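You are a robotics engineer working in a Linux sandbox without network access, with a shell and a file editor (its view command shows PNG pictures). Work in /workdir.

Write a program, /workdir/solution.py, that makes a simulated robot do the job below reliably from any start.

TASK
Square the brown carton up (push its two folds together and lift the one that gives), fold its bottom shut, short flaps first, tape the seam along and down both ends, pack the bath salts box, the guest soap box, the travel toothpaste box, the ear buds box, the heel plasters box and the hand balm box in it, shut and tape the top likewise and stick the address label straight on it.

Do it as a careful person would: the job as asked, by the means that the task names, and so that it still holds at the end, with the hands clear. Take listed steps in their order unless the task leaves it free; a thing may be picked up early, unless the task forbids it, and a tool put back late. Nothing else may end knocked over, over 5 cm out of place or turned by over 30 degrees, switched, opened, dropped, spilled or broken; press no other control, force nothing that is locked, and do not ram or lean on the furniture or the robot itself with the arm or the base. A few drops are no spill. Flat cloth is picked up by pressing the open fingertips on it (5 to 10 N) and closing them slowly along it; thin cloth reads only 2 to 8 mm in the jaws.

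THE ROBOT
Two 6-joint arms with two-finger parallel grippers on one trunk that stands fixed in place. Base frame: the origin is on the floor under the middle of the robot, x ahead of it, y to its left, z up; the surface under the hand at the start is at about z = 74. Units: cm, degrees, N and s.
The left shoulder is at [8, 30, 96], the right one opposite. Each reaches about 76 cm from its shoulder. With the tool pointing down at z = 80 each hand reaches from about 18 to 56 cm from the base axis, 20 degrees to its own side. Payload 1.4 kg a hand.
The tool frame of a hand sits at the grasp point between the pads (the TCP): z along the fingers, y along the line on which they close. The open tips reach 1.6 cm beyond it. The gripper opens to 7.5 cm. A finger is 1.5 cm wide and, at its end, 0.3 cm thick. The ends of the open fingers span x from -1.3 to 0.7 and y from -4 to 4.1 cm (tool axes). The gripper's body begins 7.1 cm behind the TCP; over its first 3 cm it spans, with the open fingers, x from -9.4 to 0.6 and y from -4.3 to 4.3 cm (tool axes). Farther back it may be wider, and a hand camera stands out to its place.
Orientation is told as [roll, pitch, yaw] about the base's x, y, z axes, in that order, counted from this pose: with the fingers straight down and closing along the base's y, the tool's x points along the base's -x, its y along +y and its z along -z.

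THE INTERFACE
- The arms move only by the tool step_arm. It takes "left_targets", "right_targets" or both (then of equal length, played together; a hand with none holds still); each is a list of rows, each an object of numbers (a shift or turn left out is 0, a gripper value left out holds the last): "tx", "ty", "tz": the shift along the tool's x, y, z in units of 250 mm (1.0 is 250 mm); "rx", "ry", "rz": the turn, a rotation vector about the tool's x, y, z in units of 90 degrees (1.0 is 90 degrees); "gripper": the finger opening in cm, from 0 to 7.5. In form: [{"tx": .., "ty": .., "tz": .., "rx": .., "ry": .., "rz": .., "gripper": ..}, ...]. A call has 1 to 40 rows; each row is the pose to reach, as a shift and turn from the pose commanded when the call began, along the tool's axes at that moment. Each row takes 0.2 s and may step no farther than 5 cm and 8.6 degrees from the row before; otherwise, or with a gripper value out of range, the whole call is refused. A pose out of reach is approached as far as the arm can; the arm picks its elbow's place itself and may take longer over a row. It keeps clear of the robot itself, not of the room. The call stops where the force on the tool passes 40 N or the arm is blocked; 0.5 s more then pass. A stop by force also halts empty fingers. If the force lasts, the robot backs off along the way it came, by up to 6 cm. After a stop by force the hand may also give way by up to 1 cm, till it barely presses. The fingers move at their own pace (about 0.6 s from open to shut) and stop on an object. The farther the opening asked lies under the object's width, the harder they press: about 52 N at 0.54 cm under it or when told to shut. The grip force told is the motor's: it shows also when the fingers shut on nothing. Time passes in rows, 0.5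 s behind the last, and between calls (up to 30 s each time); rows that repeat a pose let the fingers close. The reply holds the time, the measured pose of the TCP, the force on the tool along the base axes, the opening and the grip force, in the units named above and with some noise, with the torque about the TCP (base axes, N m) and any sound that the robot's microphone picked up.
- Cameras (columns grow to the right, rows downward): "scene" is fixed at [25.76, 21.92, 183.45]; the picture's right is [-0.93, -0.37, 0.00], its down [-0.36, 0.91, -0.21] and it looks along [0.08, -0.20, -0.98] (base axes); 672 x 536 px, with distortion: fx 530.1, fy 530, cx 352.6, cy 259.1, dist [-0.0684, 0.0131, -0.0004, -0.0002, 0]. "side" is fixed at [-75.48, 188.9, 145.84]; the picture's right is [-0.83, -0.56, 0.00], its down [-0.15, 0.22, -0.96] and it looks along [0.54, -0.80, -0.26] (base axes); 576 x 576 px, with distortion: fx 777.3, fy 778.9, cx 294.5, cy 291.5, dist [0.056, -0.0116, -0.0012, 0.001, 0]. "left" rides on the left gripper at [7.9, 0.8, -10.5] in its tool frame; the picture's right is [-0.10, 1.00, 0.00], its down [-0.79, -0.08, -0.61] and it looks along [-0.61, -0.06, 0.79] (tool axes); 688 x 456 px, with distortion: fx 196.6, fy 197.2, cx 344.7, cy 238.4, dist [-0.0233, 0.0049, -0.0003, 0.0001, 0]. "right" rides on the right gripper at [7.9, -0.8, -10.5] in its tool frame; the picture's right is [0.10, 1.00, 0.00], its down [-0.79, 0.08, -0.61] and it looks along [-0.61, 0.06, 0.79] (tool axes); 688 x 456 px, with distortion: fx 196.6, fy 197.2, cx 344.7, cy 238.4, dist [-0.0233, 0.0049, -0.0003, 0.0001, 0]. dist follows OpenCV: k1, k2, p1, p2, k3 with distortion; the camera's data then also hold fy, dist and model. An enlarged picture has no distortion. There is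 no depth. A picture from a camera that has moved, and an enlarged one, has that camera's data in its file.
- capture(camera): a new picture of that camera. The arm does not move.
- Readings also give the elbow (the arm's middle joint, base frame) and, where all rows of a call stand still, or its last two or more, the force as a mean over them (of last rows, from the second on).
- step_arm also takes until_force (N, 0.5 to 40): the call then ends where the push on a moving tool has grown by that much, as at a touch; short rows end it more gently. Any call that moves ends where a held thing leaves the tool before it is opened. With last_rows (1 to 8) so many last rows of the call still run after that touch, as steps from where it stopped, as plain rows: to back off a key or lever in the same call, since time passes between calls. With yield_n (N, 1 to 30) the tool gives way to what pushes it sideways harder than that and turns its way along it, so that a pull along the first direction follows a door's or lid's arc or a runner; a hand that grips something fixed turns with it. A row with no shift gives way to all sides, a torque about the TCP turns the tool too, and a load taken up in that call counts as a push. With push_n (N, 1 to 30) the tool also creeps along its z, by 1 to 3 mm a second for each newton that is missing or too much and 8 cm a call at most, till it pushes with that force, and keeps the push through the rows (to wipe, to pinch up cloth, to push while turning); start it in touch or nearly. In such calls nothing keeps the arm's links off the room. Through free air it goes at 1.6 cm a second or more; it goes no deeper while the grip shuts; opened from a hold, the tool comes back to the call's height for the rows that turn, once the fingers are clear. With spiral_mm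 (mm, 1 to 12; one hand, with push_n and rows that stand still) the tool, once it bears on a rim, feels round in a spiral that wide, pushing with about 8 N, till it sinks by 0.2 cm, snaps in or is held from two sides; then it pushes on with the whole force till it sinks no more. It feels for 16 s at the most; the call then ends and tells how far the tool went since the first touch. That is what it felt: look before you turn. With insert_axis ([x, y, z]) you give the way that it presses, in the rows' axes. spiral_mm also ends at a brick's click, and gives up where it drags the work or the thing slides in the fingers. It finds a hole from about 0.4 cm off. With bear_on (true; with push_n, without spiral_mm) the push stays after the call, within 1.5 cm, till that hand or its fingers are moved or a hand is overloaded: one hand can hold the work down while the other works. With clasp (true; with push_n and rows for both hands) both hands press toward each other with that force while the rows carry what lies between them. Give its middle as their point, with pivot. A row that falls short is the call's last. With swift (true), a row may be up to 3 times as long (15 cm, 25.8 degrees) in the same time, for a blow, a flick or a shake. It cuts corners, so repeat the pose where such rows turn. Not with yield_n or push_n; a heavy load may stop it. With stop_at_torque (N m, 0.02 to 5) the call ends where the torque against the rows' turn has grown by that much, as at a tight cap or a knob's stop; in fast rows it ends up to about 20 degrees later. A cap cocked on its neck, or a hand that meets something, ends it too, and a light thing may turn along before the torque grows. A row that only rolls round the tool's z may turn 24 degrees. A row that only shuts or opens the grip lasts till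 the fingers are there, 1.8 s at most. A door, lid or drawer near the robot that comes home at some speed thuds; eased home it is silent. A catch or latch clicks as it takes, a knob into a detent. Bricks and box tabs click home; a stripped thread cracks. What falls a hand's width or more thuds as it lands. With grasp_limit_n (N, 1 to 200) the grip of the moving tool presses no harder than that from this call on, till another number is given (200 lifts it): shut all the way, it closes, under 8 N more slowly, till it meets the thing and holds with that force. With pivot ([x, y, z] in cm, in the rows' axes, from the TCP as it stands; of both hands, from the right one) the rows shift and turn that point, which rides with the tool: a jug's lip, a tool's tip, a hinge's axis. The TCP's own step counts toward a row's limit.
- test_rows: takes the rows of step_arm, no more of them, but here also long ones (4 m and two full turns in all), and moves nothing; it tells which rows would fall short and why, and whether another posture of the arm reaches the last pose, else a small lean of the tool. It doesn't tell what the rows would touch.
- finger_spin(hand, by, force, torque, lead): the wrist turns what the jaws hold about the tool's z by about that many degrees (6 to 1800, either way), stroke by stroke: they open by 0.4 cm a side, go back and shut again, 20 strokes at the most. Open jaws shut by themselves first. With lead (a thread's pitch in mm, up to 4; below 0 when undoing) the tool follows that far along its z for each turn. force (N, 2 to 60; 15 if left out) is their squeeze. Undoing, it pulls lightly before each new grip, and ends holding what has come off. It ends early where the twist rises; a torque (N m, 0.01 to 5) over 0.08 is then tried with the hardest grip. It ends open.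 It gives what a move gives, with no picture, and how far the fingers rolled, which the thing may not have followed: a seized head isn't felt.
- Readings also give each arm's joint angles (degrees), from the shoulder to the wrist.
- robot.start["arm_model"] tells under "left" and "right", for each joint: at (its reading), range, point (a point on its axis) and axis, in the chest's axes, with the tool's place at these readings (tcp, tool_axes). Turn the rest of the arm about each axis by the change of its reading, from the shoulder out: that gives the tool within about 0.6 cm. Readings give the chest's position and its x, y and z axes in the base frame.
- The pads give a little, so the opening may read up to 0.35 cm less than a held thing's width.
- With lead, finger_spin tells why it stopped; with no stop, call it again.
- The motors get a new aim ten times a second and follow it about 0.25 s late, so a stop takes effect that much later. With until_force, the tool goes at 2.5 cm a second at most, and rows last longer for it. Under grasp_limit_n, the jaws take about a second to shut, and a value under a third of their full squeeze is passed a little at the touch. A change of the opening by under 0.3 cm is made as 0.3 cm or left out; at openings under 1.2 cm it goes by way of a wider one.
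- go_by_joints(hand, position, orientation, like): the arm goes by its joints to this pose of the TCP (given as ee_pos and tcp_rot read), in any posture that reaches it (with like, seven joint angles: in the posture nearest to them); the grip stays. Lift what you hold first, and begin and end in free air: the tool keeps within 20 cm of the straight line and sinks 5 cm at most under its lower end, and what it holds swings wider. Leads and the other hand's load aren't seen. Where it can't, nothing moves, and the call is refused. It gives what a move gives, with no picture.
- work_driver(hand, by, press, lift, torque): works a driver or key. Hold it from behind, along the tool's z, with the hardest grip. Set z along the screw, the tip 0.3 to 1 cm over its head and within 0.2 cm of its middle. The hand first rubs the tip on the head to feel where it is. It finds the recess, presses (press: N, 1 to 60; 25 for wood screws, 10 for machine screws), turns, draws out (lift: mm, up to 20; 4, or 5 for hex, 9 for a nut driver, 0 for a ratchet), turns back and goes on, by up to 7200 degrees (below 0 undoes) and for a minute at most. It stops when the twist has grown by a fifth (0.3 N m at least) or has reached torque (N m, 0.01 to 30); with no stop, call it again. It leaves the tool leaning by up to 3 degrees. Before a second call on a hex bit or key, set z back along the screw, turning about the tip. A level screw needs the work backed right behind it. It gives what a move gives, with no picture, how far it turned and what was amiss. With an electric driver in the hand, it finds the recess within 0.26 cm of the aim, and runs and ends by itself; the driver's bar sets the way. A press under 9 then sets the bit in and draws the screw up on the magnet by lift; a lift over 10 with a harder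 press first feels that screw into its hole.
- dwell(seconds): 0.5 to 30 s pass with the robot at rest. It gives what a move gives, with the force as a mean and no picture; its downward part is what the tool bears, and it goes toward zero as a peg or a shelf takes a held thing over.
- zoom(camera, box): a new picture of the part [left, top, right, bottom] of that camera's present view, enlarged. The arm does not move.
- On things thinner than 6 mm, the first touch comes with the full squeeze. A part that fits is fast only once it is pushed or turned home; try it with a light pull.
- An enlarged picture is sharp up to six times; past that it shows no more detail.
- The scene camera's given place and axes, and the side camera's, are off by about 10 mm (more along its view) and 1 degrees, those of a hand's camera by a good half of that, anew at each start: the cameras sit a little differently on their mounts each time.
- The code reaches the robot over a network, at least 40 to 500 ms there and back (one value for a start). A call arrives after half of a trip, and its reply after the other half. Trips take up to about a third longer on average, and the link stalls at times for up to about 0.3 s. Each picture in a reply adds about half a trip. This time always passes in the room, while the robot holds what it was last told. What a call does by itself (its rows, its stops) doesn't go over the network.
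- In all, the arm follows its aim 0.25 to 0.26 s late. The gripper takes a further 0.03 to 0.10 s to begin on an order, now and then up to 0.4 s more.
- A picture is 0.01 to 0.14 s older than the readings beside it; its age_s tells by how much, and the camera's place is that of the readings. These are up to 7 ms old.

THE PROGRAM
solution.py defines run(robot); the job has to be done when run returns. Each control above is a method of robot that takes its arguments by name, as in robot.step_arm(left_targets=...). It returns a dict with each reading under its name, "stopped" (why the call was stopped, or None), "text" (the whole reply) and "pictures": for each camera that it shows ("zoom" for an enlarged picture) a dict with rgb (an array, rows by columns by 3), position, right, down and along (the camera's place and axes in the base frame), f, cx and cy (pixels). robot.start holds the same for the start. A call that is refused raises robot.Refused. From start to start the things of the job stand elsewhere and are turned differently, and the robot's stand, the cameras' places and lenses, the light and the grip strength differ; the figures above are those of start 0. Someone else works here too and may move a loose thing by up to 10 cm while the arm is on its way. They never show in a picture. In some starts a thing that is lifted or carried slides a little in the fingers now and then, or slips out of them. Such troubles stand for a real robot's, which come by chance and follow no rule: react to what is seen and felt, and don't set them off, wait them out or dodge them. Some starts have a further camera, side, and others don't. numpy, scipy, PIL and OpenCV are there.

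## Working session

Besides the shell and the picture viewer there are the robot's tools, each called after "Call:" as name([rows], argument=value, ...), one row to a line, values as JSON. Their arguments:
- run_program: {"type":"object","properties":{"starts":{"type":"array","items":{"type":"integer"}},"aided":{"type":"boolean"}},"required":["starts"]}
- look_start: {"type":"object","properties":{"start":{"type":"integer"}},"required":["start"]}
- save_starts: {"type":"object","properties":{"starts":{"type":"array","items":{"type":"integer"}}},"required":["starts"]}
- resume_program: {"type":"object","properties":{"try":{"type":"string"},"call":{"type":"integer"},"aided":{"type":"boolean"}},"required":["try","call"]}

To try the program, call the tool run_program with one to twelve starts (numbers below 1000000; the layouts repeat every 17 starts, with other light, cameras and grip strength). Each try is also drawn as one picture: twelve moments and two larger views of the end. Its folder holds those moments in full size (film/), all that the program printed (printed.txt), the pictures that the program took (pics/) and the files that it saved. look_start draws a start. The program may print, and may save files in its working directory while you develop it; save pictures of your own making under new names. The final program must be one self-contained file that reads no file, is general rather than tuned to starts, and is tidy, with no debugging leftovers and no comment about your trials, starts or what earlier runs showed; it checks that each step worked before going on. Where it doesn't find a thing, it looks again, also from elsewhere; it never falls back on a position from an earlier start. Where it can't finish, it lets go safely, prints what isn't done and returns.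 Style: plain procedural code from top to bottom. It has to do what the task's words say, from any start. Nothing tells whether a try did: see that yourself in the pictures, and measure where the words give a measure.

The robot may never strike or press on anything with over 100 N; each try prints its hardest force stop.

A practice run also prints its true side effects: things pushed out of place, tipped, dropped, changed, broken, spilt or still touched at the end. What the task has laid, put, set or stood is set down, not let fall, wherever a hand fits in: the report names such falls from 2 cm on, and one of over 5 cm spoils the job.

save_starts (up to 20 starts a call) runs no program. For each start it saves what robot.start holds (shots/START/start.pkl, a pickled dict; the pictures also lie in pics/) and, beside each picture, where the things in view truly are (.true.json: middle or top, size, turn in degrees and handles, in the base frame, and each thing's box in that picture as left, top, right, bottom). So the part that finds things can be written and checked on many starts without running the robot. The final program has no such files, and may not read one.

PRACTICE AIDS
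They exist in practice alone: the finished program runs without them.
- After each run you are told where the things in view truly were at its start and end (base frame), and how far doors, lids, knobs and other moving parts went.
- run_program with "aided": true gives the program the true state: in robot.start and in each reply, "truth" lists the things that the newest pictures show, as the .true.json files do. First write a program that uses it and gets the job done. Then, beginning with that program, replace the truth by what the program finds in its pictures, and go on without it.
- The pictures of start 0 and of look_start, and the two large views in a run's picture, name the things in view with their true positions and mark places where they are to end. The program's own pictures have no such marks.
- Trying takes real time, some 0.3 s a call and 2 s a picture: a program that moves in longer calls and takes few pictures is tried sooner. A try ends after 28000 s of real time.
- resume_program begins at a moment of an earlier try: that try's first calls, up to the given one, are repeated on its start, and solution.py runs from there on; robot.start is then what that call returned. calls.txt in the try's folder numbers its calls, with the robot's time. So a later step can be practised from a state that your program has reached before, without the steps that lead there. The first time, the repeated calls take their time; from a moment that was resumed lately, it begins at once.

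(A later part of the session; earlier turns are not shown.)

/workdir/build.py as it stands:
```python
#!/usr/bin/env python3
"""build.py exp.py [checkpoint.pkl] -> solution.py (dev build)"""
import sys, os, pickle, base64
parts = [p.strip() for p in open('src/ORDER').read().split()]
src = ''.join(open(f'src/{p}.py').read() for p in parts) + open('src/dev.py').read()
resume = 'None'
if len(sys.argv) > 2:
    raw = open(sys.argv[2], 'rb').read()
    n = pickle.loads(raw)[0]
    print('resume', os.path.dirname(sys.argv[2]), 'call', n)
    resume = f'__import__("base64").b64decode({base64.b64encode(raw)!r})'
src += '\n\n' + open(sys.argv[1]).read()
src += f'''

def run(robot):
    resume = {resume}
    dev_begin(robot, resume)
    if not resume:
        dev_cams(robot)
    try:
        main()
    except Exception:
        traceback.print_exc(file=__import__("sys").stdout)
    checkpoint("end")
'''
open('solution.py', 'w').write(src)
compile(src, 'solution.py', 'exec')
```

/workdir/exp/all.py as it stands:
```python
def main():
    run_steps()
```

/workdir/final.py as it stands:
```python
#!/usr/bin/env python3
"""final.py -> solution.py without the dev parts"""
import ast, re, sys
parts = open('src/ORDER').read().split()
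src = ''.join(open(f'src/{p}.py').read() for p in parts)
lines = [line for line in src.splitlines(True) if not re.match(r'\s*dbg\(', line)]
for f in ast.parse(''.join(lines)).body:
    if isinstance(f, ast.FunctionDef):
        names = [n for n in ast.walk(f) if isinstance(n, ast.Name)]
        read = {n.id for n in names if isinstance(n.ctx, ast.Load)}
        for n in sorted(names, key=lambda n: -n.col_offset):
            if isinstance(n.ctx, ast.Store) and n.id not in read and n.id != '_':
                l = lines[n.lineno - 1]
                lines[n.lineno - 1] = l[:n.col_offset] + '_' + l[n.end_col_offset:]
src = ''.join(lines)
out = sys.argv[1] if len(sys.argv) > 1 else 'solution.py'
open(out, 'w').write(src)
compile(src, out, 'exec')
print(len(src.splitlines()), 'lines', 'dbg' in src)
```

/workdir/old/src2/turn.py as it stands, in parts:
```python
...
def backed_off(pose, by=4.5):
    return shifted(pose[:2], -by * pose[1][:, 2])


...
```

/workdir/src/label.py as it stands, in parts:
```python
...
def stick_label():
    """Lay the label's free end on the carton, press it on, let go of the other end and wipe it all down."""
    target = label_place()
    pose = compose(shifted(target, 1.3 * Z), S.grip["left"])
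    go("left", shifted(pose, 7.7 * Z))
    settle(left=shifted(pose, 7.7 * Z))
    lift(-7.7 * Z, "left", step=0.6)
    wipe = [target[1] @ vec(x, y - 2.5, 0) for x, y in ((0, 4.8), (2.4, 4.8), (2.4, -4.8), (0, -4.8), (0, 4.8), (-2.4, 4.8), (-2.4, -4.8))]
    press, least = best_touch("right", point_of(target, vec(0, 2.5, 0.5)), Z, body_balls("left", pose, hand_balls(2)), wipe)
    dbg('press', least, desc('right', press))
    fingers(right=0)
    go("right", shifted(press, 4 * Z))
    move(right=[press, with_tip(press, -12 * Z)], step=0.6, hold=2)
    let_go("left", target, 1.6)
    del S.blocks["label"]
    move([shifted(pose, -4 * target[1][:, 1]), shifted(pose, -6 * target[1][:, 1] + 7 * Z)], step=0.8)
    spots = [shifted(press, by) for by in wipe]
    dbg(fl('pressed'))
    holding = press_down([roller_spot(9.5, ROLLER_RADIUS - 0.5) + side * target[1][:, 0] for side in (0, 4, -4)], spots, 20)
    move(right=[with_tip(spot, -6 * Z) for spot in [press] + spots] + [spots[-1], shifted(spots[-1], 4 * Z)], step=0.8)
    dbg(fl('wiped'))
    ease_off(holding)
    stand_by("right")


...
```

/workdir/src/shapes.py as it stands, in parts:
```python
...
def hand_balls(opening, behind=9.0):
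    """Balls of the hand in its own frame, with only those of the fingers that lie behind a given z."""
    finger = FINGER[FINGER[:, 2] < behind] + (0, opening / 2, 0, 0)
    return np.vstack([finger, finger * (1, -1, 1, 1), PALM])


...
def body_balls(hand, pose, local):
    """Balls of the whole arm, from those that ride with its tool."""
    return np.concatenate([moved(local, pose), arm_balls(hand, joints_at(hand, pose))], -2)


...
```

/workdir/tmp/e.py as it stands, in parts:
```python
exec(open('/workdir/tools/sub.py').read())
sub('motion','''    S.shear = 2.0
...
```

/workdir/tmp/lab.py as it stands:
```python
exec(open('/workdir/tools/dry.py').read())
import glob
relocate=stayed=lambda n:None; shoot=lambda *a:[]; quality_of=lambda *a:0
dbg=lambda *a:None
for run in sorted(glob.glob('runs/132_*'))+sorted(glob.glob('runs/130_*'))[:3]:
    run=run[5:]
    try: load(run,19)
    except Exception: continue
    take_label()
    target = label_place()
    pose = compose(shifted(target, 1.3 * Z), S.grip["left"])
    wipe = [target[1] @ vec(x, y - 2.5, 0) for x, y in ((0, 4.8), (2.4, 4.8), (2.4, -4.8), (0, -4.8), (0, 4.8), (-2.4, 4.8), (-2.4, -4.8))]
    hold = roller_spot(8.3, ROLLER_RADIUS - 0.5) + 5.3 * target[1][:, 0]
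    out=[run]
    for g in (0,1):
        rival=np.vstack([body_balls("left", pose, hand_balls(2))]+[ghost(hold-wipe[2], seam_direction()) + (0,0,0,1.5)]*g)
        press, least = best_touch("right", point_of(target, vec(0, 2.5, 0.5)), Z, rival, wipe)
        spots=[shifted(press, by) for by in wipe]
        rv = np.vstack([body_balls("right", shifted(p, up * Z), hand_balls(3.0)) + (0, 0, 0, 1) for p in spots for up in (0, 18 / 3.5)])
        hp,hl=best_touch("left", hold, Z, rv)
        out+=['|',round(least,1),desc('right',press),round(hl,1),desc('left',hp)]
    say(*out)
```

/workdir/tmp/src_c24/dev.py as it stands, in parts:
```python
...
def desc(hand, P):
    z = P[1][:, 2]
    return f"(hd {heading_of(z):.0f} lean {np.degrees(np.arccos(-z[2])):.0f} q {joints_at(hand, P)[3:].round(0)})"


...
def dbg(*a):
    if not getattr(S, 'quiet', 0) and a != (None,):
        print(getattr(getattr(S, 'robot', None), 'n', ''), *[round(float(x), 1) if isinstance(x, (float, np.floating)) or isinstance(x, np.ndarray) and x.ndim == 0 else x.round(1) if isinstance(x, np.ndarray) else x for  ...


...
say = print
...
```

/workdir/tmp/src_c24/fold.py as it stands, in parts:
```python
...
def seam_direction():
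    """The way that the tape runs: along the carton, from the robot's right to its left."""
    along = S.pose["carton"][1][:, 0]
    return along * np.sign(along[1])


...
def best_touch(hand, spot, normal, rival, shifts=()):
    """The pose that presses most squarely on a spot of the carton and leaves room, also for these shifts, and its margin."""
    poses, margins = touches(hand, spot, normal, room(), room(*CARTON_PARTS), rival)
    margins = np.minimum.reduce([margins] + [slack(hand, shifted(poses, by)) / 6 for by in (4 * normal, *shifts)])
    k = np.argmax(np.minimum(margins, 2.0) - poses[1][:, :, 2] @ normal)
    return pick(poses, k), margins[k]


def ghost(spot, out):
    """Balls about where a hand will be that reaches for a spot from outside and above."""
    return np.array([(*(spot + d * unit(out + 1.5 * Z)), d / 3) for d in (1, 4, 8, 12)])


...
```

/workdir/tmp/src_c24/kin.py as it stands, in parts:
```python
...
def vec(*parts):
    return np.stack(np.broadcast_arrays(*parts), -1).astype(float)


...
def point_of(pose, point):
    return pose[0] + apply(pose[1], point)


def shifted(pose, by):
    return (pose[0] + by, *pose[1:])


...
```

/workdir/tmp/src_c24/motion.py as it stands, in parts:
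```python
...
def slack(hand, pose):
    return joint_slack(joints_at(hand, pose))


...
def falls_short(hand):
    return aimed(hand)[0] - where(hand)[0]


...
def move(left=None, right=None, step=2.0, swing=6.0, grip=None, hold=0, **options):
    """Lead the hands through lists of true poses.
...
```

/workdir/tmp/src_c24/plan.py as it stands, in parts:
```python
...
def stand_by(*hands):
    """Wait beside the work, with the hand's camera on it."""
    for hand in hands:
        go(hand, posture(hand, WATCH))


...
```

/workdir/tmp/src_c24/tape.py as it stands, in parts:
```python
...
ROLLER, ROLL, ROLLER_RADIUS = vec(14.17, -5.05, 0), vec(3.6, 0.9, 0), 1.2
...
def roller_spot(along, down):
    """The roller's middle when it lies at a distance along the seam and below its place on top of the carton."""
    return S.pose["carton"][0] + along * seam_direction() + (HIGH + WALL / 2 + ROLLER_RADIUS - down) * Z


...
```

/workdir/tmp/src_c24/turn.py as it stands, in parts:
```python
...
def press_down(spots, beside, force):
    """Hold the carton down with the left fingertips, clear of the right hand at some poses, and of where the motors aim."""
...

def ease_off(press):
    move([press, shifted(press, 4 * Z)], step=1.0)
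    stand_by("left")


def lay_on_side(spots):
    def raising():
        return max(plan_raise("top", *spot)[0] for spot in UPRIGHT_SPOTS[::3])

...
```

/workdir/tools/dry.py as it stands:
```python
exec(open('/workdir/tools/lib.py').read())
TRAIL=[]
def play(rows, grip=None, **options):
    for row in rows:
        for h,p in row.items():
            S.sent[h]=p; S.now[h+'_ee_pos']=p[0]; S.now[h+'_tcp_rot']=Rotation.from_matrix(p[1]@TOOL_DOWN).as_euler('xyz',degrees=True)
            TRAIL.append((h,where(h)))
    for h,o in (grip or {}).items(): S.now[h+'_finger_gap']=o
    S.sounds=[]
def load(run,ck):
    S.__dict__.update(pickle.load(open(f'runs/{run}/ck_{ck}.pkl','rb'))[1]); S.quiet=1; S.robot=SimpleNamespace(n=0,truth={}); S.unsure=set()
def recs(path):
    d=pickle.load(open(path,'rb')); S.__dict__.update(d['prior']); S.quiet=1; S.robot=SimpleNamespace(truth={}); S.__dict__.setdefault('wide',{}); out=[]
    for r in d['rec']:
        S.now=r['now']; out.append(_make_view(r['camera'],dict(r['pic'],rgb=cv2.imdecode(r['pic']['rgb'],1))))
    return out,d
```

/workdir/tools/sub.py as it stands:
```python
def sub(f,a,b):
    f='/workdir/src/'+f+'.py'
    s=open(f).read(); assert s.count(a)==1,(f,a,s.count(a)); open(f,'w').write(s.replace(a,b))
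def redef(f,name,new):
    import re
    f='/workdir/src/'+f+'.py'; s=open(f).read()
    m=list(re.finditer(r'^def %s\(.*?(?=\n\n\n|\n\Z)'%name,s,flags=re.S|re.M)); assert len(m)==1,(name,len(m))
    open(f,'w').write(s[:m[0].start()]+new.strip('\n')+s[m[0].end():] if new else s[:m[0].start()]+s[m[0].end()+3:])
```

```bash
cd /workdir; export OMP_NUM_THREADS=1; python3 - <<'E'
s=open('tmp/lab.py').read()
i=s.index('    for g in (0,1):')
s=s[:i]+'''    press, least = best_touch("right", point_of(target, vec(0, 2.5, 0.5)), Z, body_balls("left", pose, hand_balls(2)), wipe)
    spots=[shifted(press, by) for by in wipe]
    rv = np.vstack([body_balls("right", shifted(p, up * Z), hand_balls(3.0)) + (0, 0, 0, 1) for p in spots for up in (0, 18 / 3.5)])
    for al,side in ((8.5,5.3),(8.5,3),(8.5,0),(8.5,-4),(9.5,4),(9.5,0),(9.5,-4)):
        hp,hl=best_touch("left", roller_spot(al, ROLLER_RADIUS - 0.5) + side * target[1][:, 0], Z, rv)
        out+=['%5.1f/%3.0f'%(hl,slack('left',backed_off(shifted(hp,2*Z),3)))]
    say(*out)
'''
open('tmp/lab2.py','w').write(s)
E
python3 tmp/lab2.py; sed -n 122,183p src/turn.py
```

```text
132_start106  -0.6/ 16  -0.8/ 16   0.1/ -3   0.4/ 22  -0.9/ 32   0.2/ -3   1.0/ 34
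132_start134   1.8/ 47   0.8/ 43  -0.0/ 40   0.2/ 19   1.9/ 46   0.9/ 41   1.1/ 19
132_start135   2.1/ 56   1.0/ 35  -0.3/ 47  -0.1/  5   2.1/ 42   0.7/ 47   0.9/ 10
132_start138   1.5/ 34   0.5/ -8  -0.3/ 24  -0.6/  1   1.2/ 34   0.1/ 36  -0.1/ 32
132_start139   1.6/ 44   0.8/ 50  -0.3/ 16  -0.2/  4   1.9/ 48   0.6/ 41   0.9/  7
132_start149   1.5/ 32   0.5/ 16  -0.3/ 26  -0.6/  0   1.2/ 33   0.1/ 34  -0.2/ 28
132_start150   1.5/ 34   0.5/ -8  -0.3/ 24  -0.6/ 41   1.2/ 34   0.1/ 35  -0.2/ 29
132_start208  -0.6/ 16  -0.8/ 17   0.1/ -2   0.4/ 22  -0.7/ 22   0.3/ -2   1.0/ 33
132_start209   1.4/ 35   0.5/ 37   0.0/ 40  -0.0/ 35   1.5/ 36   0.6/ 28   0.7/ 44
132_start214   1.8/ 41   0.8/ 46  -0.0/ 40   0.2/ 14   1.9/ 39   0.9/ 38   0.6/ 41
def lay_on_side(spots):
    def raising():
        return max(plan_raise("top", *spot)[0] for spot in UPRIGHT_SPOTS[::3])

    def judge(spot):
        least, _, poses, _ = plan_laying(*spot)
        return min(least, supposing(poses[-1], raising)) if least > 0 else least

    spot = first_good(spots, judge, 1.3)
    least, grip, poses, leaving = plan_laying(*spot)
    pinch, inward = compose(poses[0], grip), -seam_direction()
    far = outward(faces_for_hands(LONG_FACES)["left"])
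    dbg('lay', spot, least)
    fingers(right=3.0)
    go("right", shifted(pinch, -4.5 * inward + Z))
    press = press_down([roller_spot(-1, ROLLER_RADIUS - 0.5) + 5 * far], [shifted(pinch, by * inward) for by in (-4, 3)], 22)
    move(right=[shifted(pinch, -2.5 * inward), with_tip(pinch, 6 * inward)], step=0.6, hold=2)
    fingers(5, right=0)
    move(right=[pinch], step=0.8)
    ease_off(press)
    carry("right", grip, poses[1:])
    # The short flap's edge holds the inner finger like a barb.
    press = press_down([poses[-1][0] + (WIDE + 0.5) * Z + along * toward(spot[1]) for along in (0, 3, 6)], [aimed("right"), leaving[0]], 16)
    move(right=[shifted(aimed("right"), 0.6 * Z)], grip={"right": 1.6}, hold=3)
    move(right=leaving[:1], step=0.7, hold=2)
    dbg(fl('out'))
    ease_off(press)
    move(right=leaving[1:])


def slide_carton(end, target):
    """Pinch a long flap and slide the standing carton to a pose."""
    for _ in range(3):
        if norm(target[0] - S.pose["carton"][0]) < 1.5 and angle_between(target[1], S.pose["carton"][1]) < 3.5:
            return
        poses = [between(S.pose["carton"], target, t)[:2] for t in np.linspace(0, 1, 5)]
        plans = [(*best_grip(hand, face, end, poses), hand) for hand in HANDS for face in LONG_FACES]
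        least, grip, hand = max(plans, key=lambda plan: plan[0])
        dbg('slide', hand, least, desc(hand, compose(poses[0], grip)), desc(hand, compose(poses[-1], grip)))
        reach_in(hand, compose(poses[0], grip), 4.0)
        fingers(5, **{hand: 0})
        carry(hand, grip, poses[1:] + [target])
        leave_flap(hand)
        stand_by(hand)
        track()


def spot_pose(spot, end):
    """The standing carton's pose at a place and heading, turned whichever way round is nearer."""
    heading = heading_of(S.pose["carton"][1][:, 0])
    return standing(*spot[0][:2], heading + wrap(spot[1] - heading, 180), end)


def spots(*ranges):
    return [(vec(x, y, TABLE), heading) for x, y, heading in itertools.product(*ranges)]


UPSIDE_DOWN_SPOTS = spots((44,), (-5,), (-65, -55))
LYING_SPOTS = spots((50,), (-7, -11), (-44, -54)) + spots((47, 45), (-15, -19), (-54, -64))
UPRIGHT_SPOTS = spots((47,), (-7,), (-24, -44)) + spots((45,), (-15,), (-24, -44))
PACKING_SPOT = vec(43, -15, TABLE), -65
SEAM_SPOTS = spots((50, 48, 46), (-7, -10, -13), (-26, -30, -35))
```

```bash
cd /workdir; export OMP_NUM_THREADS=1; python3 - <<'E'
s=open('tmp/lab.py').read()
s=s.replace('for g in (0,1):','for g in (0.3,0.6,0.9):').replace('[ghost(hold-wipe[2], seam_direction()) + (0,0,0,1.5)]*g','[ghost(hold-g*wipe[2], seam_direction())]').replace(",desc('left',hp)]","]")
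open('tmp/lab3.py','w').write(s)
E
python3 tmp/lab3.py
```

```text
132_start106 | 3.1 (hd 28 lean 24 q [41. -3. 82.]) 1.1 | 2.0 (hd 28 lean 24 q [38. -3. 97.]) 0.9 | 2.0 (hd 80 lean 36 q [ 52. -32. -63.]) 1.4
132_start134 | 2.1 (hd 0 lean 12 q [57.  5. 84.]) 1.7 | 2.1 (hd 0 lean 12 q [57.  5. 84.]) 1.7 | 2.0 (hd 51 lean 12 q [56. -6. 81.]) 1.9
132_start135 | 2.2 (hd 0 lean 12 q [51.  2. 95.]) 2.0 | 2.2 (hd 0 lean 12 q [51.  2. 95.]) 2.0 | 2.5 (hd 51 lean 12 q [55. -9. 78.]) 2.0
132_start138 | 2.2 (hd 0 lean 24 q [36.  9. 86.]) 1.5 | 2.1 (hd 28 lean 24 q [ 37.  -0. -42.]) 1.6 | 2.1 (hd 55 lean 24 q [ 46. -14. -16.]) 1.7
132_start139 | 3.0 (hd 0 lean 12 q [57.  4. 91.]) 1.5 | 3.0 (hd 0 lean 12 q [57.  4. 91.]) 1.5 | 2.0 (hd 51 lean 12 q [57. -7. 88.]) 1.8
132_start149 | 2.1 (hd 0 lean 24 q [40.  9. 83.]) 1.5 | 2.0 (hd 28 lean 24 q [33. -3. 96.]) 0.9 | 2.3 (hd 83 lean 24 q [ 57. -23.  91.]) 1.7
132_start150 | 2.1 (hd 0 lean 24 q [36. 11. 88.]) 1.5 | 2.1 (hd 28 lean 24 q [ 37.   1. -41.]) 1.5 | 2.1 (hd 55 lean 24 q [ 46. -12. -15.]) 1.8
132_start208 | 3.2 (hd 28 lean 24 q [41. -4. 83.]) 1.1 | 2.0 (hd 28 lean 24 q [39. -4. 98.]) 0.9 | 2.0 (hd 80 lean 36 q [ 52. -32. -63.]) 1.3
132_start209 | 3.0 (hd 28 lean 24 q [37. -3. 82.]) 1.2 | 2.0 (hd 28 lean 24 q [34. -3. 97.]) 0.9 | 2.1 (hd 80 lean 36 q [ 46. -31. -64.]) 1.6
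132_start214 | 2.0 (hd 0 lean 12 q [61.  5. 87.]) 1.7 | 2.0 (hd 0 lean 12 q [61.  5. 87.]) 1.7 | 2.6 (hd 83 lean 24 q [ 57. -22.  81.]) 1.9
```

```bash
cd /workdir; export OMP_NUM_THREADS=1; python3 - <<'E'
exec(open('/workdir/tools/sub.py').read())
sub('label','''    press, least = best_touch("right", point_of(target, vec(0, 2.5, 0.5)), Z, body_balls("left", pose, hand_balls(2)), wipe)
''','''    corner = roller_spot(8.3, ROLLER_RADIUS - 0.5) + 5.3 * target[1][:, 0]
    rival = np.vstack([body_balls("left", pose, hand_balls(2)), ghost(corner - wipe[2] / 3, seam_direction())])
    press, least = best_touch("right", point_of(target, vec(0, 2.5, 0.5)), Z, rival, wipe)
''')
sub('label','''press_down([roller_spot(9.5, ROLLER_RADIUS - 0.5) + side * target[1][:, 0] for side in (0, 4, -4)], spots, 20)''','''press_down([corner], spots, 18)''')
redef('turn','ease_off','''
def ease_off(press):
    """Take the left fingertips off the carton, from where they have slid to."""
    dbg('ease', falls_short("left"))
    press = shifted(press, -falls_short("left") * (1, 1, 0))
    move([press, shifted(backed_off(press, 1.5), 3.5 * Z)], step=1.0)
    stand_by("left")
''')
E
cat src/tape.py
```

```text
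# ---------------------------------------------------------------- the tape gun

# The gun's frame: x from the handle to the roll, y to the blade's side, z up as it lies.
ROLLER, ROLL, ROLLER_RADIUS = vec(14.17, -5.05, 0), vec(3.6, 0.9, 0), 1.2
GUN_WEIGHT, GUN_CENTRE = 4.3, vec(3, -0.5, 0)
GUN_BALLS = np.array([(*(ROLL + 3.4 * toward(a) + z * Z), 2.0) for a in range(0, 360, 40) for z in (-1, 1)]
                     + [(x, -1.7, -0.6, 1.6) for x in (-14, -11.5, -9, -6.5, -4)]
                     + [(*(ROLLER + z * Z), ROLLER_RADIUS) for z in (-1.6, 0, 1.6)] + [(11.5, -3.2, -2, 1.2), (9.5, -2.2, -2, 1.6)])
# The wrist can take the gun as it is found only one way round, and can tape with it only the other way round.
GUN_GRIPS = [(vec(-6, -1.7, -0.6), aim(0, lean, roll))
             for lean, roll in ((20, 0), (10, 180), (10, 0), (-5, 180), (-20, 180), (35, 0), (30, 180))]
PLAIN_GRIP, TAPING_GRIP = GUN_GRIPS[:2]
END_WALL, TAIL, HOLDING = LONG + ROLLER_RADIUS, 6.3, 20
# The roller's places along the seam and below the top, and the gun's tilts.
FIRST_WALL = ((-END_WALL - 1.5, 6.0, 10), (-END_WALL, -1, 10))
LAST_WALL = ((9.5, 0, 30), (END_WALL + 1, -1, 58), (END_WALL, TAIL, 55), (END_WALL, TAIL, 35))


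def at_gun(pose, grip):
    """How much room the right hand has to take the gun with a grip."""
    return min(margin("right", backed_off(compose(pose, grip), by), hand_balls(5.5), room("gun")[1:]) for by in (0, 6))


def handiest_grip(pose):
    return first_good(GUN_GRIPS, lambda grip: min(slack("right", backed_off(compose(pose, grip), by)) for by in (0, 6)), 5)


def take_gun(grip):
    """Take the gun by its handle and raise it a little."""
    for name in [name for name in SLOTS if name in S.pose and name not in S.packed]:
        if clearance(moved(hand_balls(5.5), compose(S.pose["gun"], grip)), S.blocks[name]) < 0.2:
            move_aside(name)
    fingers(right=5.5)
    go("right", backed_off(compose(S.pose["gun"], grip), 6))
    stayed("gun")
    pose = compose(S.pose["gun"], grip)
    move(right=[backed_off(pose, 3), pose], step=1.0, hold=1)
    fingers(5, right=0)
    require(abs(gap("right") - 2.2) < 0.5, "the fingers missed the gun's handle")
    S.home = S.home or S.pose["gun"]
    take_up("right", "gun", grip, GUN_BALLS)
    S.load["right"] = GUN_WEIGHT, point_of(invert(grip), GUN_CENTRE)
    lift(2.5 * Z, "right", step=1.0)


def lay_gun(target):
    pose = compose(target, S.grip["right"])
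    go("right", shifted(pose, 2.5 * Z))
    move(right=[pose], step=0.6)
    S.load.clear()
    move(right=[pose], hold=1)
    let_go("right", target, 5.5)
    move(right=[backed_off(pose, 6)])


def turn_gun():
    """Lay the gun down aside, turned so that it can be taken either way round."""
    def judge(pose):
        balls = moved(GUN_BALLS, pose)
        to_edges = (balls[:, 0] - balls[:, 3]).min() - S.near_edge + 4, 69 + balls[:, 1].min()
        return min(clearance(balls, room("gun")[1:] + work_area()), *to_edges, *(at_gun(pose, grip) for grip in grips))

    relocate("gun")
    take_gun(handiest_grip(S.pose["gun"]))
    grips = PLAIN_GRIP, TAPING_GRIP, S.grip["right"], handiest_grip(S.home)
    places = [(vec(x, y, THINGS["gun"].height), turn(Z, yaw))
              for x, y, yaw in zip(*grid(range(34, 56, 3), range(-58, -41, 3), range(35, 86, 10)))]
    target = first_good(sorted(places, key=lambda pose: norm(pose[0] - (42, -54, 77))), judge, 2.0)
    dbg('gun to', target[0], heading_of(target[1][:, 0]))
    lay_gun(target)
    stand_by("right")
    relocate("gun")


def fetch_gun(grip):
    relocate("gun")
    if at_gun(S.pose["gun"], grip) < 0.3:
        turn_gun()
    take_gun(grip)


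def return_gun():
    fetch_gun(handiest_grip(S.home))
    lay_gun(S.home)
    stand_by("right")
    relocate("gun")
    require(norm(S.pose["gun"][0] - S.home[0]) < 3 and angle_between(S.pose["gun"][1], S.home[1]) < 15, "the gun is not back")


def gun_axes(travel, tilt):
    """The gun upright over its roller, its handle tilted ahead by an angle."""
    c, s = cos_sin(tilt)
    return axes_of(-s * travel - c * Z, s * Z - c * travel, np.cross(Z, travel))


def roller_spot(along, down):
    """The roller's middle when it lies at a distance along the seam and below its place on top of the carton."""
    return S.pose["carton"][0] + along * seam_direction() + (HIGH + WALL / 2 + ROLLER_RADIUS - down) * Z


def rolling(along, down, tilt, push=np.zeros(3)):
    """The right hand's pose with the gun's roller at a place on the seam, where it exerts a force."""
    grip = S.grip.get("right", TAPING_GRIP)
    return placed(roller_spot(along, down), gun_axes(seam_direction(), tilt) @ grip[1], point_of(invert(grip), ROLLER), push)


def hand_with_gun():
    return np.vstack([hand_balls(2.2), moved(GUN_BALLS, invert(TAPING_GRIP))])


def straddle():
    """The left hand's pose with a fingertip on each long flap."""
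    R = aim(heading_of(-seam_direction()), 50)
    return roller_spot(6, ROLLER_RADIUS - 0.5) - R @ TIP_BALL, R


def plan_hold():
    """The margin and the pose of the left hand as it presses on the carton's top while the gun works on the last wall."""
    rival = np.vstack([body_balls("right", rolling(*stage), hand_with_gun()) for stage in LAST_WALL])
    heading, lean, along = grid(range(-130, -50, 10), (36, 46, 56), (-4, 0, 4))
    R = aim(heading, lean)
    poses = roller_spot(along[:, None], ROLLER_RADIUS - 0.5) + 5 * np.cross(seam_direction(), Z) - R @ TIP_BALL, R
    margins = np.minimum(margin("left", poses, hand_balls(0, 1.0), room(*CARTON_PARTS), rival),
                         slack("left", shifted(poses, 4 * Z)) / 6 + 1)
    return margins.max(), pick(poses, margins.argmax())


def seam_spot(end):
    """Where the carton can stand for its long flaps to be folded and taped."""
    def taping():
        least = min(margin("right", rolling(*stage), hand_with_gun(), room(*CARTON_PARTS)) for stage in FIRST_WALL + LAST_WALL)
        return min(least + 0.3, plan_hold()[0])

    def judge(pose):
        return min(supposing(pose, lambda: min(plan_long_breaks(end)[-1], carton_margin([pose]))),
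                   supposing(pose, taping, {(face, end): 90.0 for face in LONG_FACES}))

    return first_good([spot_pose(spot, end) for spot in SEAM_SPOTS], judge)


def gaps_to_seam(end):
    """How far the far and the near long flap's edges are from the seam, seen from above."""
    return FLAP * (1 - cos_sin(angles_of(faces_for_hands(LONG_FACES).values(), end))[1])


def shut_enough(end):
    return gaps_to_seam(end).sum() < 6.0


def hold_flaps_down(end):
    """Press both long flaps shut with the left hand, a finger on each.

    The steeper flap wedges the hand aside, where it has too little leverage; so the hand aims the other way."""
    far, near = gaps_to_seam(end)
    pose, across = straddle(), outward(faces_for_hands(LONG_FACES)["left"])
    aside = (far - near) / 2 * across
    fingers(left=7.5)
    go("left", shifted(pose, 7 * Z + aside))
    move([with_tip(shifted(pose, 3.5 * Z + aside), -4 * Z)], step=0.7)
    target = shifted(pose, -0.6 * aside)
    for _ in range(3):
        move([with_tip(shifted(target, 1.5 * Z), -10 * Z), with_tip(target, -HOLDING * Z)], step=0.7)
        drift = (where("left")[0] - pose[0]) @ across
        dbg(held_text(drift))
        if abs(drift) < 0.9:
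            break
        target = shifted(target, -drift * across)
    require(abs(drift) < 1.3 and falls_short("left")[2] > -1.2, "the long flaps do not shut")
    note_flaps(LONG_FACES, end, 90.0)


def lay_tape(way, *stages):
    """Roll through some stages, pushing one way, and harder from then on if no tape is heard to come off the roll."""
    move(right=[rolling(*stage, S.push * way) for stage in stages], step=0.55)
    dbg(gt('laid'), S.push)
    if "rip" not in S.sounds:
        S.push = min(S.push + 2, 12)


def start_strip():
    """Roll tape up the first end wall and over its edge.

    The roller must be rising when it takes hold, or the strip tears off again."""
    go("right", rolling(*FIRST_WALL[0]))
    holding = aimed("left")
    for S.push, against in ((7, 1), (9, 4), (11, 6)):
        ahead, backing = S.push * seam_direction(), with_tip(holding, -HOLDING * Z - against * seam_direction())
        move([holding], [rolling(-END_WALL - 0.8, 5.0, 10), rolling(-END_WALL - 0.6, 7.0, 10)], step=0.6)
        move([holding, backing], [rolling(-END_WALL, 6.6, 10), *(rolling(-END_WALL, down, 10, ahead) for down in (5.4, 3.9))], step=0.6)
        dbg(gt('press'))
        if S.sounds[-1:] == ["rip"]:
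            break
    require("rip" in S.sounds, "the tape does not take hold")
    move([backing, holding], [rolling(-END_WALL, 2.2, 10, ahead), rolling(-END_WALL, 2.2, 10)], step=0.6)
    S.push += 1
    for landing in (-9.5, -8.7, -7.5):
        move(right=[rolling(-END_WALL - 0.5, -1.5, 10), rolling(landing, -1.5, 10)], step=0.6)
        dbg(gt('above'))
        landing += np.clip(falls_short("right") @ seam_direction(), 0, 2.5)
        move(right=[rolling(landing, -1.5, 10), rolling(landing, 0, 10)], step=0.6)
        dbg(gt('landed'))
        lay_tape(-Z, (landing, 0, 10), (landing + 2.5, 0, 10))
        if falls_short("right") @ seam_direction() < 2.4 and falls_short("right")[2] > -1.5:
            return
    raise Trouble("the roller does not get onto the flaps")


def roll_along_seam():
    """The left hand gives way to the roller, and then holds the carton down beside the seam."""
    lay_tape(-Z, (1, 0, 10))
    move([straddle(), shifted(straddle(), 7 * Z + 4 * seam_direction())], step=1.2)
    stand_by("left")
    fingers(left=0)
    lay_tape(-Z, (9.5, 0, 30))
    least, holding = plan_hold()
    dbg('hold', least)
    go("left", shifted(holding, 3 * Z))
    move([holding, with_tip(holding, -21 * Z), with_tip(holding, 4 * seam_direction() - 21 * Z)], step=0.8)


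def end_strip():
    """Roll the tape down the last wall and tilt the blade into it till it is heard to part."""
    back = -seam_direction()
    over_the_edge = (9.5, 0, 30), (10, -1, 35), (END_WALL + 1, -1, 58), (END_WALL + 1, 2.4, 58), (END_WALL, 2.4, 58)
    move(right=[rolling(*stage) for stage in over_the_edge], step=0.7)
    S.push = min(S.push - 1, 9)
    lay_tape(back, (END_WALL, 2.4, 58), (END_WALL, 2.4, 58), (END_WALL, 4.6, 57))
    lay_tape(back, (END_WALL, TAIL, 55), (END_WALL, TAIL, 55))
    for tilts in ((48, 41, 34, 27), (21,), (15,)):
        move(right=[rolling(END_WALL, TAIL, tilt, 6 * back) for tilt in np.repeat(tilts, 2)], step=0.5)
        dbg(gt('cut'))
        if "snap" in S.sounds:
            break
    move(right=[rolling(END_WALL + 1, TAIL, 27), rolling(END_WALL + 4, 5, 27), rolling(END_WALL + 2, -8, 20)], step=1.0)
    move([aimed("left")[:2], shifted(aimed("left")[:2], 4 * Z)])


def tape_share(view, points):
    """At which share of some points on the strip's line a view shows the tape: redder than the carton beside it, or glossy."""
    spots = points[:, None] + np.array([-4.2, -1.2, 1.2, 4.2])[:, None] * np.cross(Z, seam_direction())
    colours = np.log(sample(cv2.blur(view.rgb, (5, 5)), project(view.lens, view_pose(view), spots)[0]))
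    steps = colours[:, 1:3] - colours[:, ::3]
    brighter, redder = steps.mean(-1).min(1), (steps @ (1, -1, 0)).min(1)
    dbg('brighter', brighter[::3] * 10, 'redder', redder[::3] * 10)
    return np.mean((brighter > 0.08) | (redder > 0.03))


def seam_is_taped():
    points = roller_spot(np.linspace(-10, 10, 15)[:, None], ROLLER_RADIUS)
    return all(tape_share(view, points) > 0.85 for view in shoot("scene", surroundings("carton")))


def end_is_taped(hand):
    """Look at the end wall on a hand's side."""
    points = roller_spot(SIDE[hand] * LONG, ROLLER_RADIUS + np.linspace(1.0, 3.4, 7)[:, None])
    around = np.vstack([points + side * np.cross(Z, seam_direction()) for side in (-4.5, 4.5)])
    go(hand, viewpoint(hand, around[::3], SIDE[hand] * seam_direction()))
    rest()
    views = shoot(hand, np.vstack([around - 3 * Z, around + 2 * Z]))
    dbg(keep('end' + hand, views))
    stand_by(hand)
    return all(tape_share(view, points) > 0.8 for view in views)


def tape_seam(end):
    stands_open = look_at_flaps(LONG_FACES, end).min() < 60
    if stands_open and (norm(S.pose["carton"][0] - S.bench[0]) > 3.5 or angle_between(S.pose["carton"][1], S.bench[1]) > 10):
        slide_carton(end, S.bench)
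    fetch_gun(TAPING_GRIP)
    go("right", rolling(-3, -10, 20))
    look_in_hand("right", 0.8)
    require(norm(S.grip["right"][0] - TAPING_GRIP[0]) < 1.3, "the gun has slid in the fingers")
    track()
    try:
        hold_flaps_down(end)
        start_strip()
        roll_along_seam()
        end_strip()
    except Trouble:
        suppose(S.seen)
        raise
    stand_by("left")
    lay_gun(S.former["gun"])
    stand_by("right")
    note_flaps(SHORT_FACES + LONG_FACES, end, 90.0)
    track()
    require(seam_is_taped(), "the tape does not cover the seam")
    require(all(map(end_is_taped, HANDS)), "the tape does not run down both ends")
```

```bash
cd /workdir; python3 build.py exp/all.py; python3 final.py tmp/final_check.py; python3 tools/unused.py tmp/final_check.py; wc -l tmp/final_check.py
```

```text
2973 lines False
unused []
twice []
imports unused []
long lines 0 140
2973 tmp/final_check.py
```

Call:
run_program(starts=[140,141,142,143,144,145,146,147,151,152,154,155], aided=true)

```text
start 140: the program ran to its end; ended at 2263 s after 1003 calls; force stops 0; side effects: none; picture: runs/133_start140/film.png
truly, at the start (base frame, cm): brown carton middle [41.7, 0.3, 74.2], turned -63.0 degrees; bath salts box middle [36.9, 39.8, 76.0], turned -112.0 degrees; brown carton inside top [37.7, -1.7, 81.8], turned -63.0 degrees; guest soap box middle [38.3, 29.3, 75.5], turned 3.0 degrees; travel toothpaste box middle [63.6, 15.8, 75.4], turned 111.0 degrees; ear buds box middle [60.9, -27.8, 75.9], turned -164.0 degrees; heel plasters box middle [52.5, 19.9, 75.2], turned 0.0 degrees; hand balm box middle [34.5, -29.7, 76.0], turned -136.0 degrees; address label middle [60.7, 33.7, 81.5], turned -106.0 degrees; brown carton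 front bottom flap middle [33.7, -3.7, 74.2], turned to 0.0 degrees (shut 90.0, open 0.0); brown carton left bottom flap middle [32.5, -0.3, 74.8], turned to 0.0 degrees (shut 90.0, open 0.0); brown carton back bottom flap middle [40.5, -17.1, 75.1], turned to 0.0 degrees (shut 90.0, open 0.0); brown carton left wall middle [40.1, 3.5, 74.8], turned to 2.0 degrees (shut 90.0, open 0.0); brown carton back wall middle [48.4, -13.1, 75.1], turned to 178.0 degrees (shut 90.0, open 0.0); brown carton left top flap middle [47.7, 7.3, 74.8], turned to 0.0 degrees (shut 90.0, open 0.0); brown carton front top flap middle [49.6, 4.3, 74.2], turned to 0.0 degrees (shut 90.0, open 0.0)
truly, at the end (base frame, cm): brown carton middle [52.2, -0.8, 79.2], turned -28.0 degrees; bath salts box middle [49.4, -4.4, 76.6], turned -26.0 degrees; brown carton inside top [48.7, -7.6, 74.8], turned -28.0 degrees; guest soap box middle [53.1, -12.7, 76.2], turned -28.0 degrees; travel toothpaste box middle [43.9, -7.5, 76.1], turned -28.0 degrees; ear buds box middle [49.7, -5.3, 80.4], turned -121.0 degrees; heel plasters box middle [57.0, -7.7, 75.9], turned -26.0 degrees; hand balm box middle [46.3, -11.8, 79.6], turned 152.0 degrees; address label middle [50.2, -4.2, 84.5], turned -117.0 degrees; red tape gun middle [49.8, -44.3, 76.9], turned -1.0 degrees; brown carton back wall middle [45.6, -14.7, 79.2], turned to 92.4 degrees (shut 90.0, open 0.0); brown carton back top flap middle [47.4, -11.3, 84.3], turned to 90.2 degrees (shut 90.0, open 0.0); brown carton right top flap middle [55.4, -11.3, 83.9], turned to 90.0 degrees (shut 90.0, open 0.0); label feeder middle [63.2, 33.0, 77.7], turned -106.0 degrees; brown carton left top flap middle [42.5, -4.2, 83.9], turned to 90.0 degrees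 (shut 90.0, open 0.0); brown carton back bottom flap middle [47.4, -11.3, 74.2], turned to 90.0 degrees (shut 90.0, open 0.0)
truly, parts that move: brown carton front bottom flap turns from 90 (shut) to 0 (open) degrees: 0 at the start, -0.7 to 90.3 on the way, 90 at the end; brown carton left bottom flap turns from 90 (shut) to 0 (open) degrees: 0 at the start, -0.1 to 149.6 on the way, 89.7 at the end; brown carton back bottom flap turns from 90 (shut) to 0 (open) degrees: 0 at the start, -11.5 to 90.4 on the way, 90 at the end; brown carton left wall turns from 90 (shut) to 0 (open) degrees: 2 at the start, 2 to 135 on the way, 87.6 at the end; brown carton back wall turns from 90 (shut) to 0 (open) degrees: 178 at the start, 45 to 178 on the way, 92.4 at the end; brown carton left top flap turns from 90 (shut) to 0 (open) degrees: 0 at the start, 0 to 146.4 on the way, 90 at the end; brown carton front top flap turns from 90 (shut) to 0 (open) degrees: 0 at the start, -1.5 to 90.3 on the way, 90.3 at the end; brown carton back top flap turns from 90 (shut) to 0 (open) degrees: 0 at the start, -3.5 to 90.3 on the way, 90.2 at the end
538 pack the heel plasters box Trouble: the heel plasters box has moved
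608 pack the travel toothpaste box Trouble: a move was stopped
ALL DONE

start 141: the program ran to its end; ended at 2987 s after 1270 calls; force stops 0; side effects: none; picture: runs/133_start141/film.png
truly, at the start (base frame, cm): brown carton middle [50.3, 3.5, 74.2], turned -90.0 degrees; bath salts box middle [52.3, 31.6, 76.0], turned -140.0 degrees; brown carton inside top [45.8, 3.5, 81.8], turned -90.0 degrees; guest soap box middle [43.6, 20.6, 75.5], turned 149.0 degrees; travel toothpaste box middle [70.2, 3.2, 75.4], turned -93.0 degrees; ear buds box middle [60.4, -30.4, 75.9], turned 28.0 degrees; heel plasters box middle [54.5, 46.1, 75.2], turned -149.0 degrees; hand balm box middle [46.7, -31.2, 76.0], turned -75.0 degrees; address label middle [69.8, 25.5, 81.5], turned -74.0 degrees; brown carton back bottom flap middle [41.3, -11.5, 75.1], turned to 0.0 degrees (shut 90.0, open 0.0); brown carton right bottom flap middle [41.7, -15.0, 74.4], turned to -0.0 degrees (shut 90.0, open 0.0); brown carton front bottom flap middle [41.4, 3.5, 74.2], turned to 0.0 degrees (shut 90.0, open 0.0); brown carton back wall middle [50.2, -11.5, 75.1], turned to 178.0 degrees (shut 90.0, open 0.0); brown carton right wall middle [50.2, -15.0, 74.4], turned to 2.0 degrees (shut 90.0, open 0.0); brown carton left bottom flap middle [41.8, 7.0, 74.8], turned to 0.0 degrees (shut 90.0, open 0.0); brown carton left wall middle [50.3, 7.0, 74.8], turned to 2.0 degrees (shut 90.0, open 0.0)
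truly, at the end (base frame, cm): brown carton middle [50.4, -1.6, 79.3], turned -29.0 degrees; bath salts box middle [47.4, -5.3, 76.6], turned -27.0 degrees; brown carton inside top [46.6, -8.3, 74.8], turned -29.0 degrees; guest soap box middle [50.9, -13.6, 76.2], turned 151.0 degrees; travel toothpaste box middle [41.0, -9.3, 76.1], turned 151.0 degrees; ear buds box middle [48.1, -6.9, 80.4], turned 63.0 degrees; heel plasters box middle [55.0, -8.4, 75.9], turned 153.0 degrees; hand balm box middle [44.6, -12.6, 79.6], turned -36.0 degrees; address label middle [69.8, 25.5, 81.5], turned -74.0 degrees; brown carton back top flap middle [44.6, -13.1, 87.1], turned to 42.7 degrees (shut 90.0, open 0.0); red tape gun middle [43.3, -51.8, 76.9], turned 57.0 degrees; brown carton back wall middle [43.4, -15.3, 79.2], turned to 92.5 degrees (shut 90.0, open 0.0); brown carton right top flap middle [53.2, -12.2, 84.0], turned to 88.5 degrees (shut 90.0, open 0.0); brown carton left top flap middle [40.5, -4.7, 84.0], turned to 88.8 degrees (shut 90.0, open 0.0); brown carton back bottom flap middle [45.3, -12.0, 74.2], turned to 89.9 degrees (shut 90.0, open 0.0); brown carton right wall middle [56.6, -14.0, 79.3], turned to 87.5 degrees (shut 90.0, open 0.0)
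truly, parts that move: brown carton back bottom flap turns from 90 (shut) to 0 (open) degrees: 0 at the start, -11.9 to 90.3 on the way, 89.9 at the end; brown carton right bottom flap turns from 90 (shut) to 0 (open) degrees: -0 at the start, -0 to 149.5 on the way, 89.7 at the end; brown carton front bottom flap turns from 90 (shut) to 0 (open) degrees: 0 at the start, -0.7 to 90.4 on the way, 89.9 at the end; brown carton back wall turns from 90 (shut) to 0 (open) degrees: 178 at the start, 45 to 178 on the way, 92.5 at the end; brown carton right wall turns from 90 (shut) to 0 (open) degrees: 2 at the start, 2 to 135 on the way, 87.5 at the end; brown carton left bottom flap turns from 90 (shut) to 0 (open) degrees: 0 at the start, -0.1 to 150.6 on the way, 89.7 at the end; brown carton left wall turns from 90 (shut) to 0 (open) degrees: 2 at the start, 2 to 135 on the way, 87.5 at the end; brown carton left top flap turns from 90 (shut) to 0 (open) degrees: 0 at the start, 0 to 146.4 on the way, 88.8 at the end
563 pack the travel toothpaste box Trouble: the travel toothpaste box has moved
595 pack the travel toothpaste box Trouble: a move was stopped
693 pack the bath salts box Trouble: a move was stopped
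714 pack the bath salts box Trouble: the hand does not get at the bath salts box
957 fold the long top flaps Trouble: the long flaps stand too far open
1013 fold the long top flaps Trouble: a move was stopped
1072 fold the long top flaps Trouble: the long flaps stand too far open
1170 fold the long top flaps Trouble: the long flaps stand too far open
1263 fold the long top flaps Trouble: the long flaps stand too far open
GAVE UP fold the long top flaps

start 142: the program ran to its end; ended at 2602 s after 1025 calls; force stops 0; side effects: none; picture: runs/133_start142/film.png
truly, at the start (base frame, cm): brown carton middle [50.0, -4.4, 74.2], turned -92.0 degrees; bath salts box middle [39.8, 28.4, 76.0], turned 125.0 degrees; brown carton inside top [45.6, -4.2, 81.8], turned -92.0 degrees; guest soap box middle [41.3, 15.3, 75.5], turned 130.0 degrees; travel toothpaste box middle [68.9, 14.8, 75.4], turned 177.0 degrees; ear buds box middle [71.3, -19.7, 75.9], turned 28.0 degrees; heel plasters box middle [56.3, 19.3, 75.2], turned -32.0 degrees; hand balm box middle [47.2, -37.6, 76.0], turned 87.0 degrees; address label middle [67.0, 29.2, 81.5], turned -86.0 degrees; brown carton left bottom flap middle [41.7, -0.6, 74.8], turned to 0.0 degrees (shut 90.0, open 0.0); brown carton front bottom flap middle [41.2, -4.1, 74.2], turned to 0.0 degrees (shut 90.0, open 0.0); brown carton left wall middle [50.2, -0.9, 74.8], turned to 2.0 degrees (shut 90.0, open 0.0); brown carton back bottom flap middle [40.6, -19.0, 75.1], turned to 0.0 degrees (shut 90.0, open 0.0); brown carton right bottom flap middle [40.9, -22.6, 74.4], turned to -0.0 degrees (shut 90.0, open 0.0); brown carton left top flap middle [58.6, -1.2, 74.8], turned to 0.0 degrees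 (shut 90.0, open 0.0); brown carton back wall middle [49.5, -19.4, 75.1], turned to 178.0 degrees (shut 90.0, open 0.0)
truly, at the end (base frame, cm): brown carton middle [52.3, -1.6, 79.2], turned -28.0 degrees; bath salts box middle [48.7, -5.3, 76.6], turned -25.0 degrees; brown carton inside top [48.7, -8.4, 74.8], turned -28.0 degrees; guest soap box middle [53.2, -13.8, 76.2], turned 151.0 degrees; travel toothpaste box middle [43.1, -9.5, 76.1], turned -28.0 degrees; ear buds box middle [49.4, -6.7, 80.4], turned 61.0 degrees; heel plasters box middle [56.7, -8.4, 75.9], turned -27.0 degrees; hand balm box middle [46.0, -12.5, 79.6], turned -27.0 degrees; address label middle [50.3, -5.1, 84.5], turned -118.0 degrees; brown carton back wall middle [45.6, -15.4, 79.2], turned to 91.9 degrees (shut 90.0, open 0.0); brown carton back top flap middle [47.4, -12.1, 84.3], turned to 90.2 degrees (shut 90.0, open 0.0); red tape gun middle [52.0, -49.9, 76.9], turned -5.0 degrees; brown carton right top flap middle [55.4, -12.1, 83.9], turned to 90.0 degrees (shut 90.0, open 0.0); brown carton left top flap middle [42.5, -5.0, 83.9], turned to 90.0 degrees (shut 90.0, open 0.0); brown carton back bottom flap middle [47.4, -12.1, 74.2], turned to 90.0 degrees (shut 90.0, open 0.0); brown carton front top flap middle [50.5, -5.0, 84.3], turned to 90.3 degrees (shut 90.0, open 0.0)
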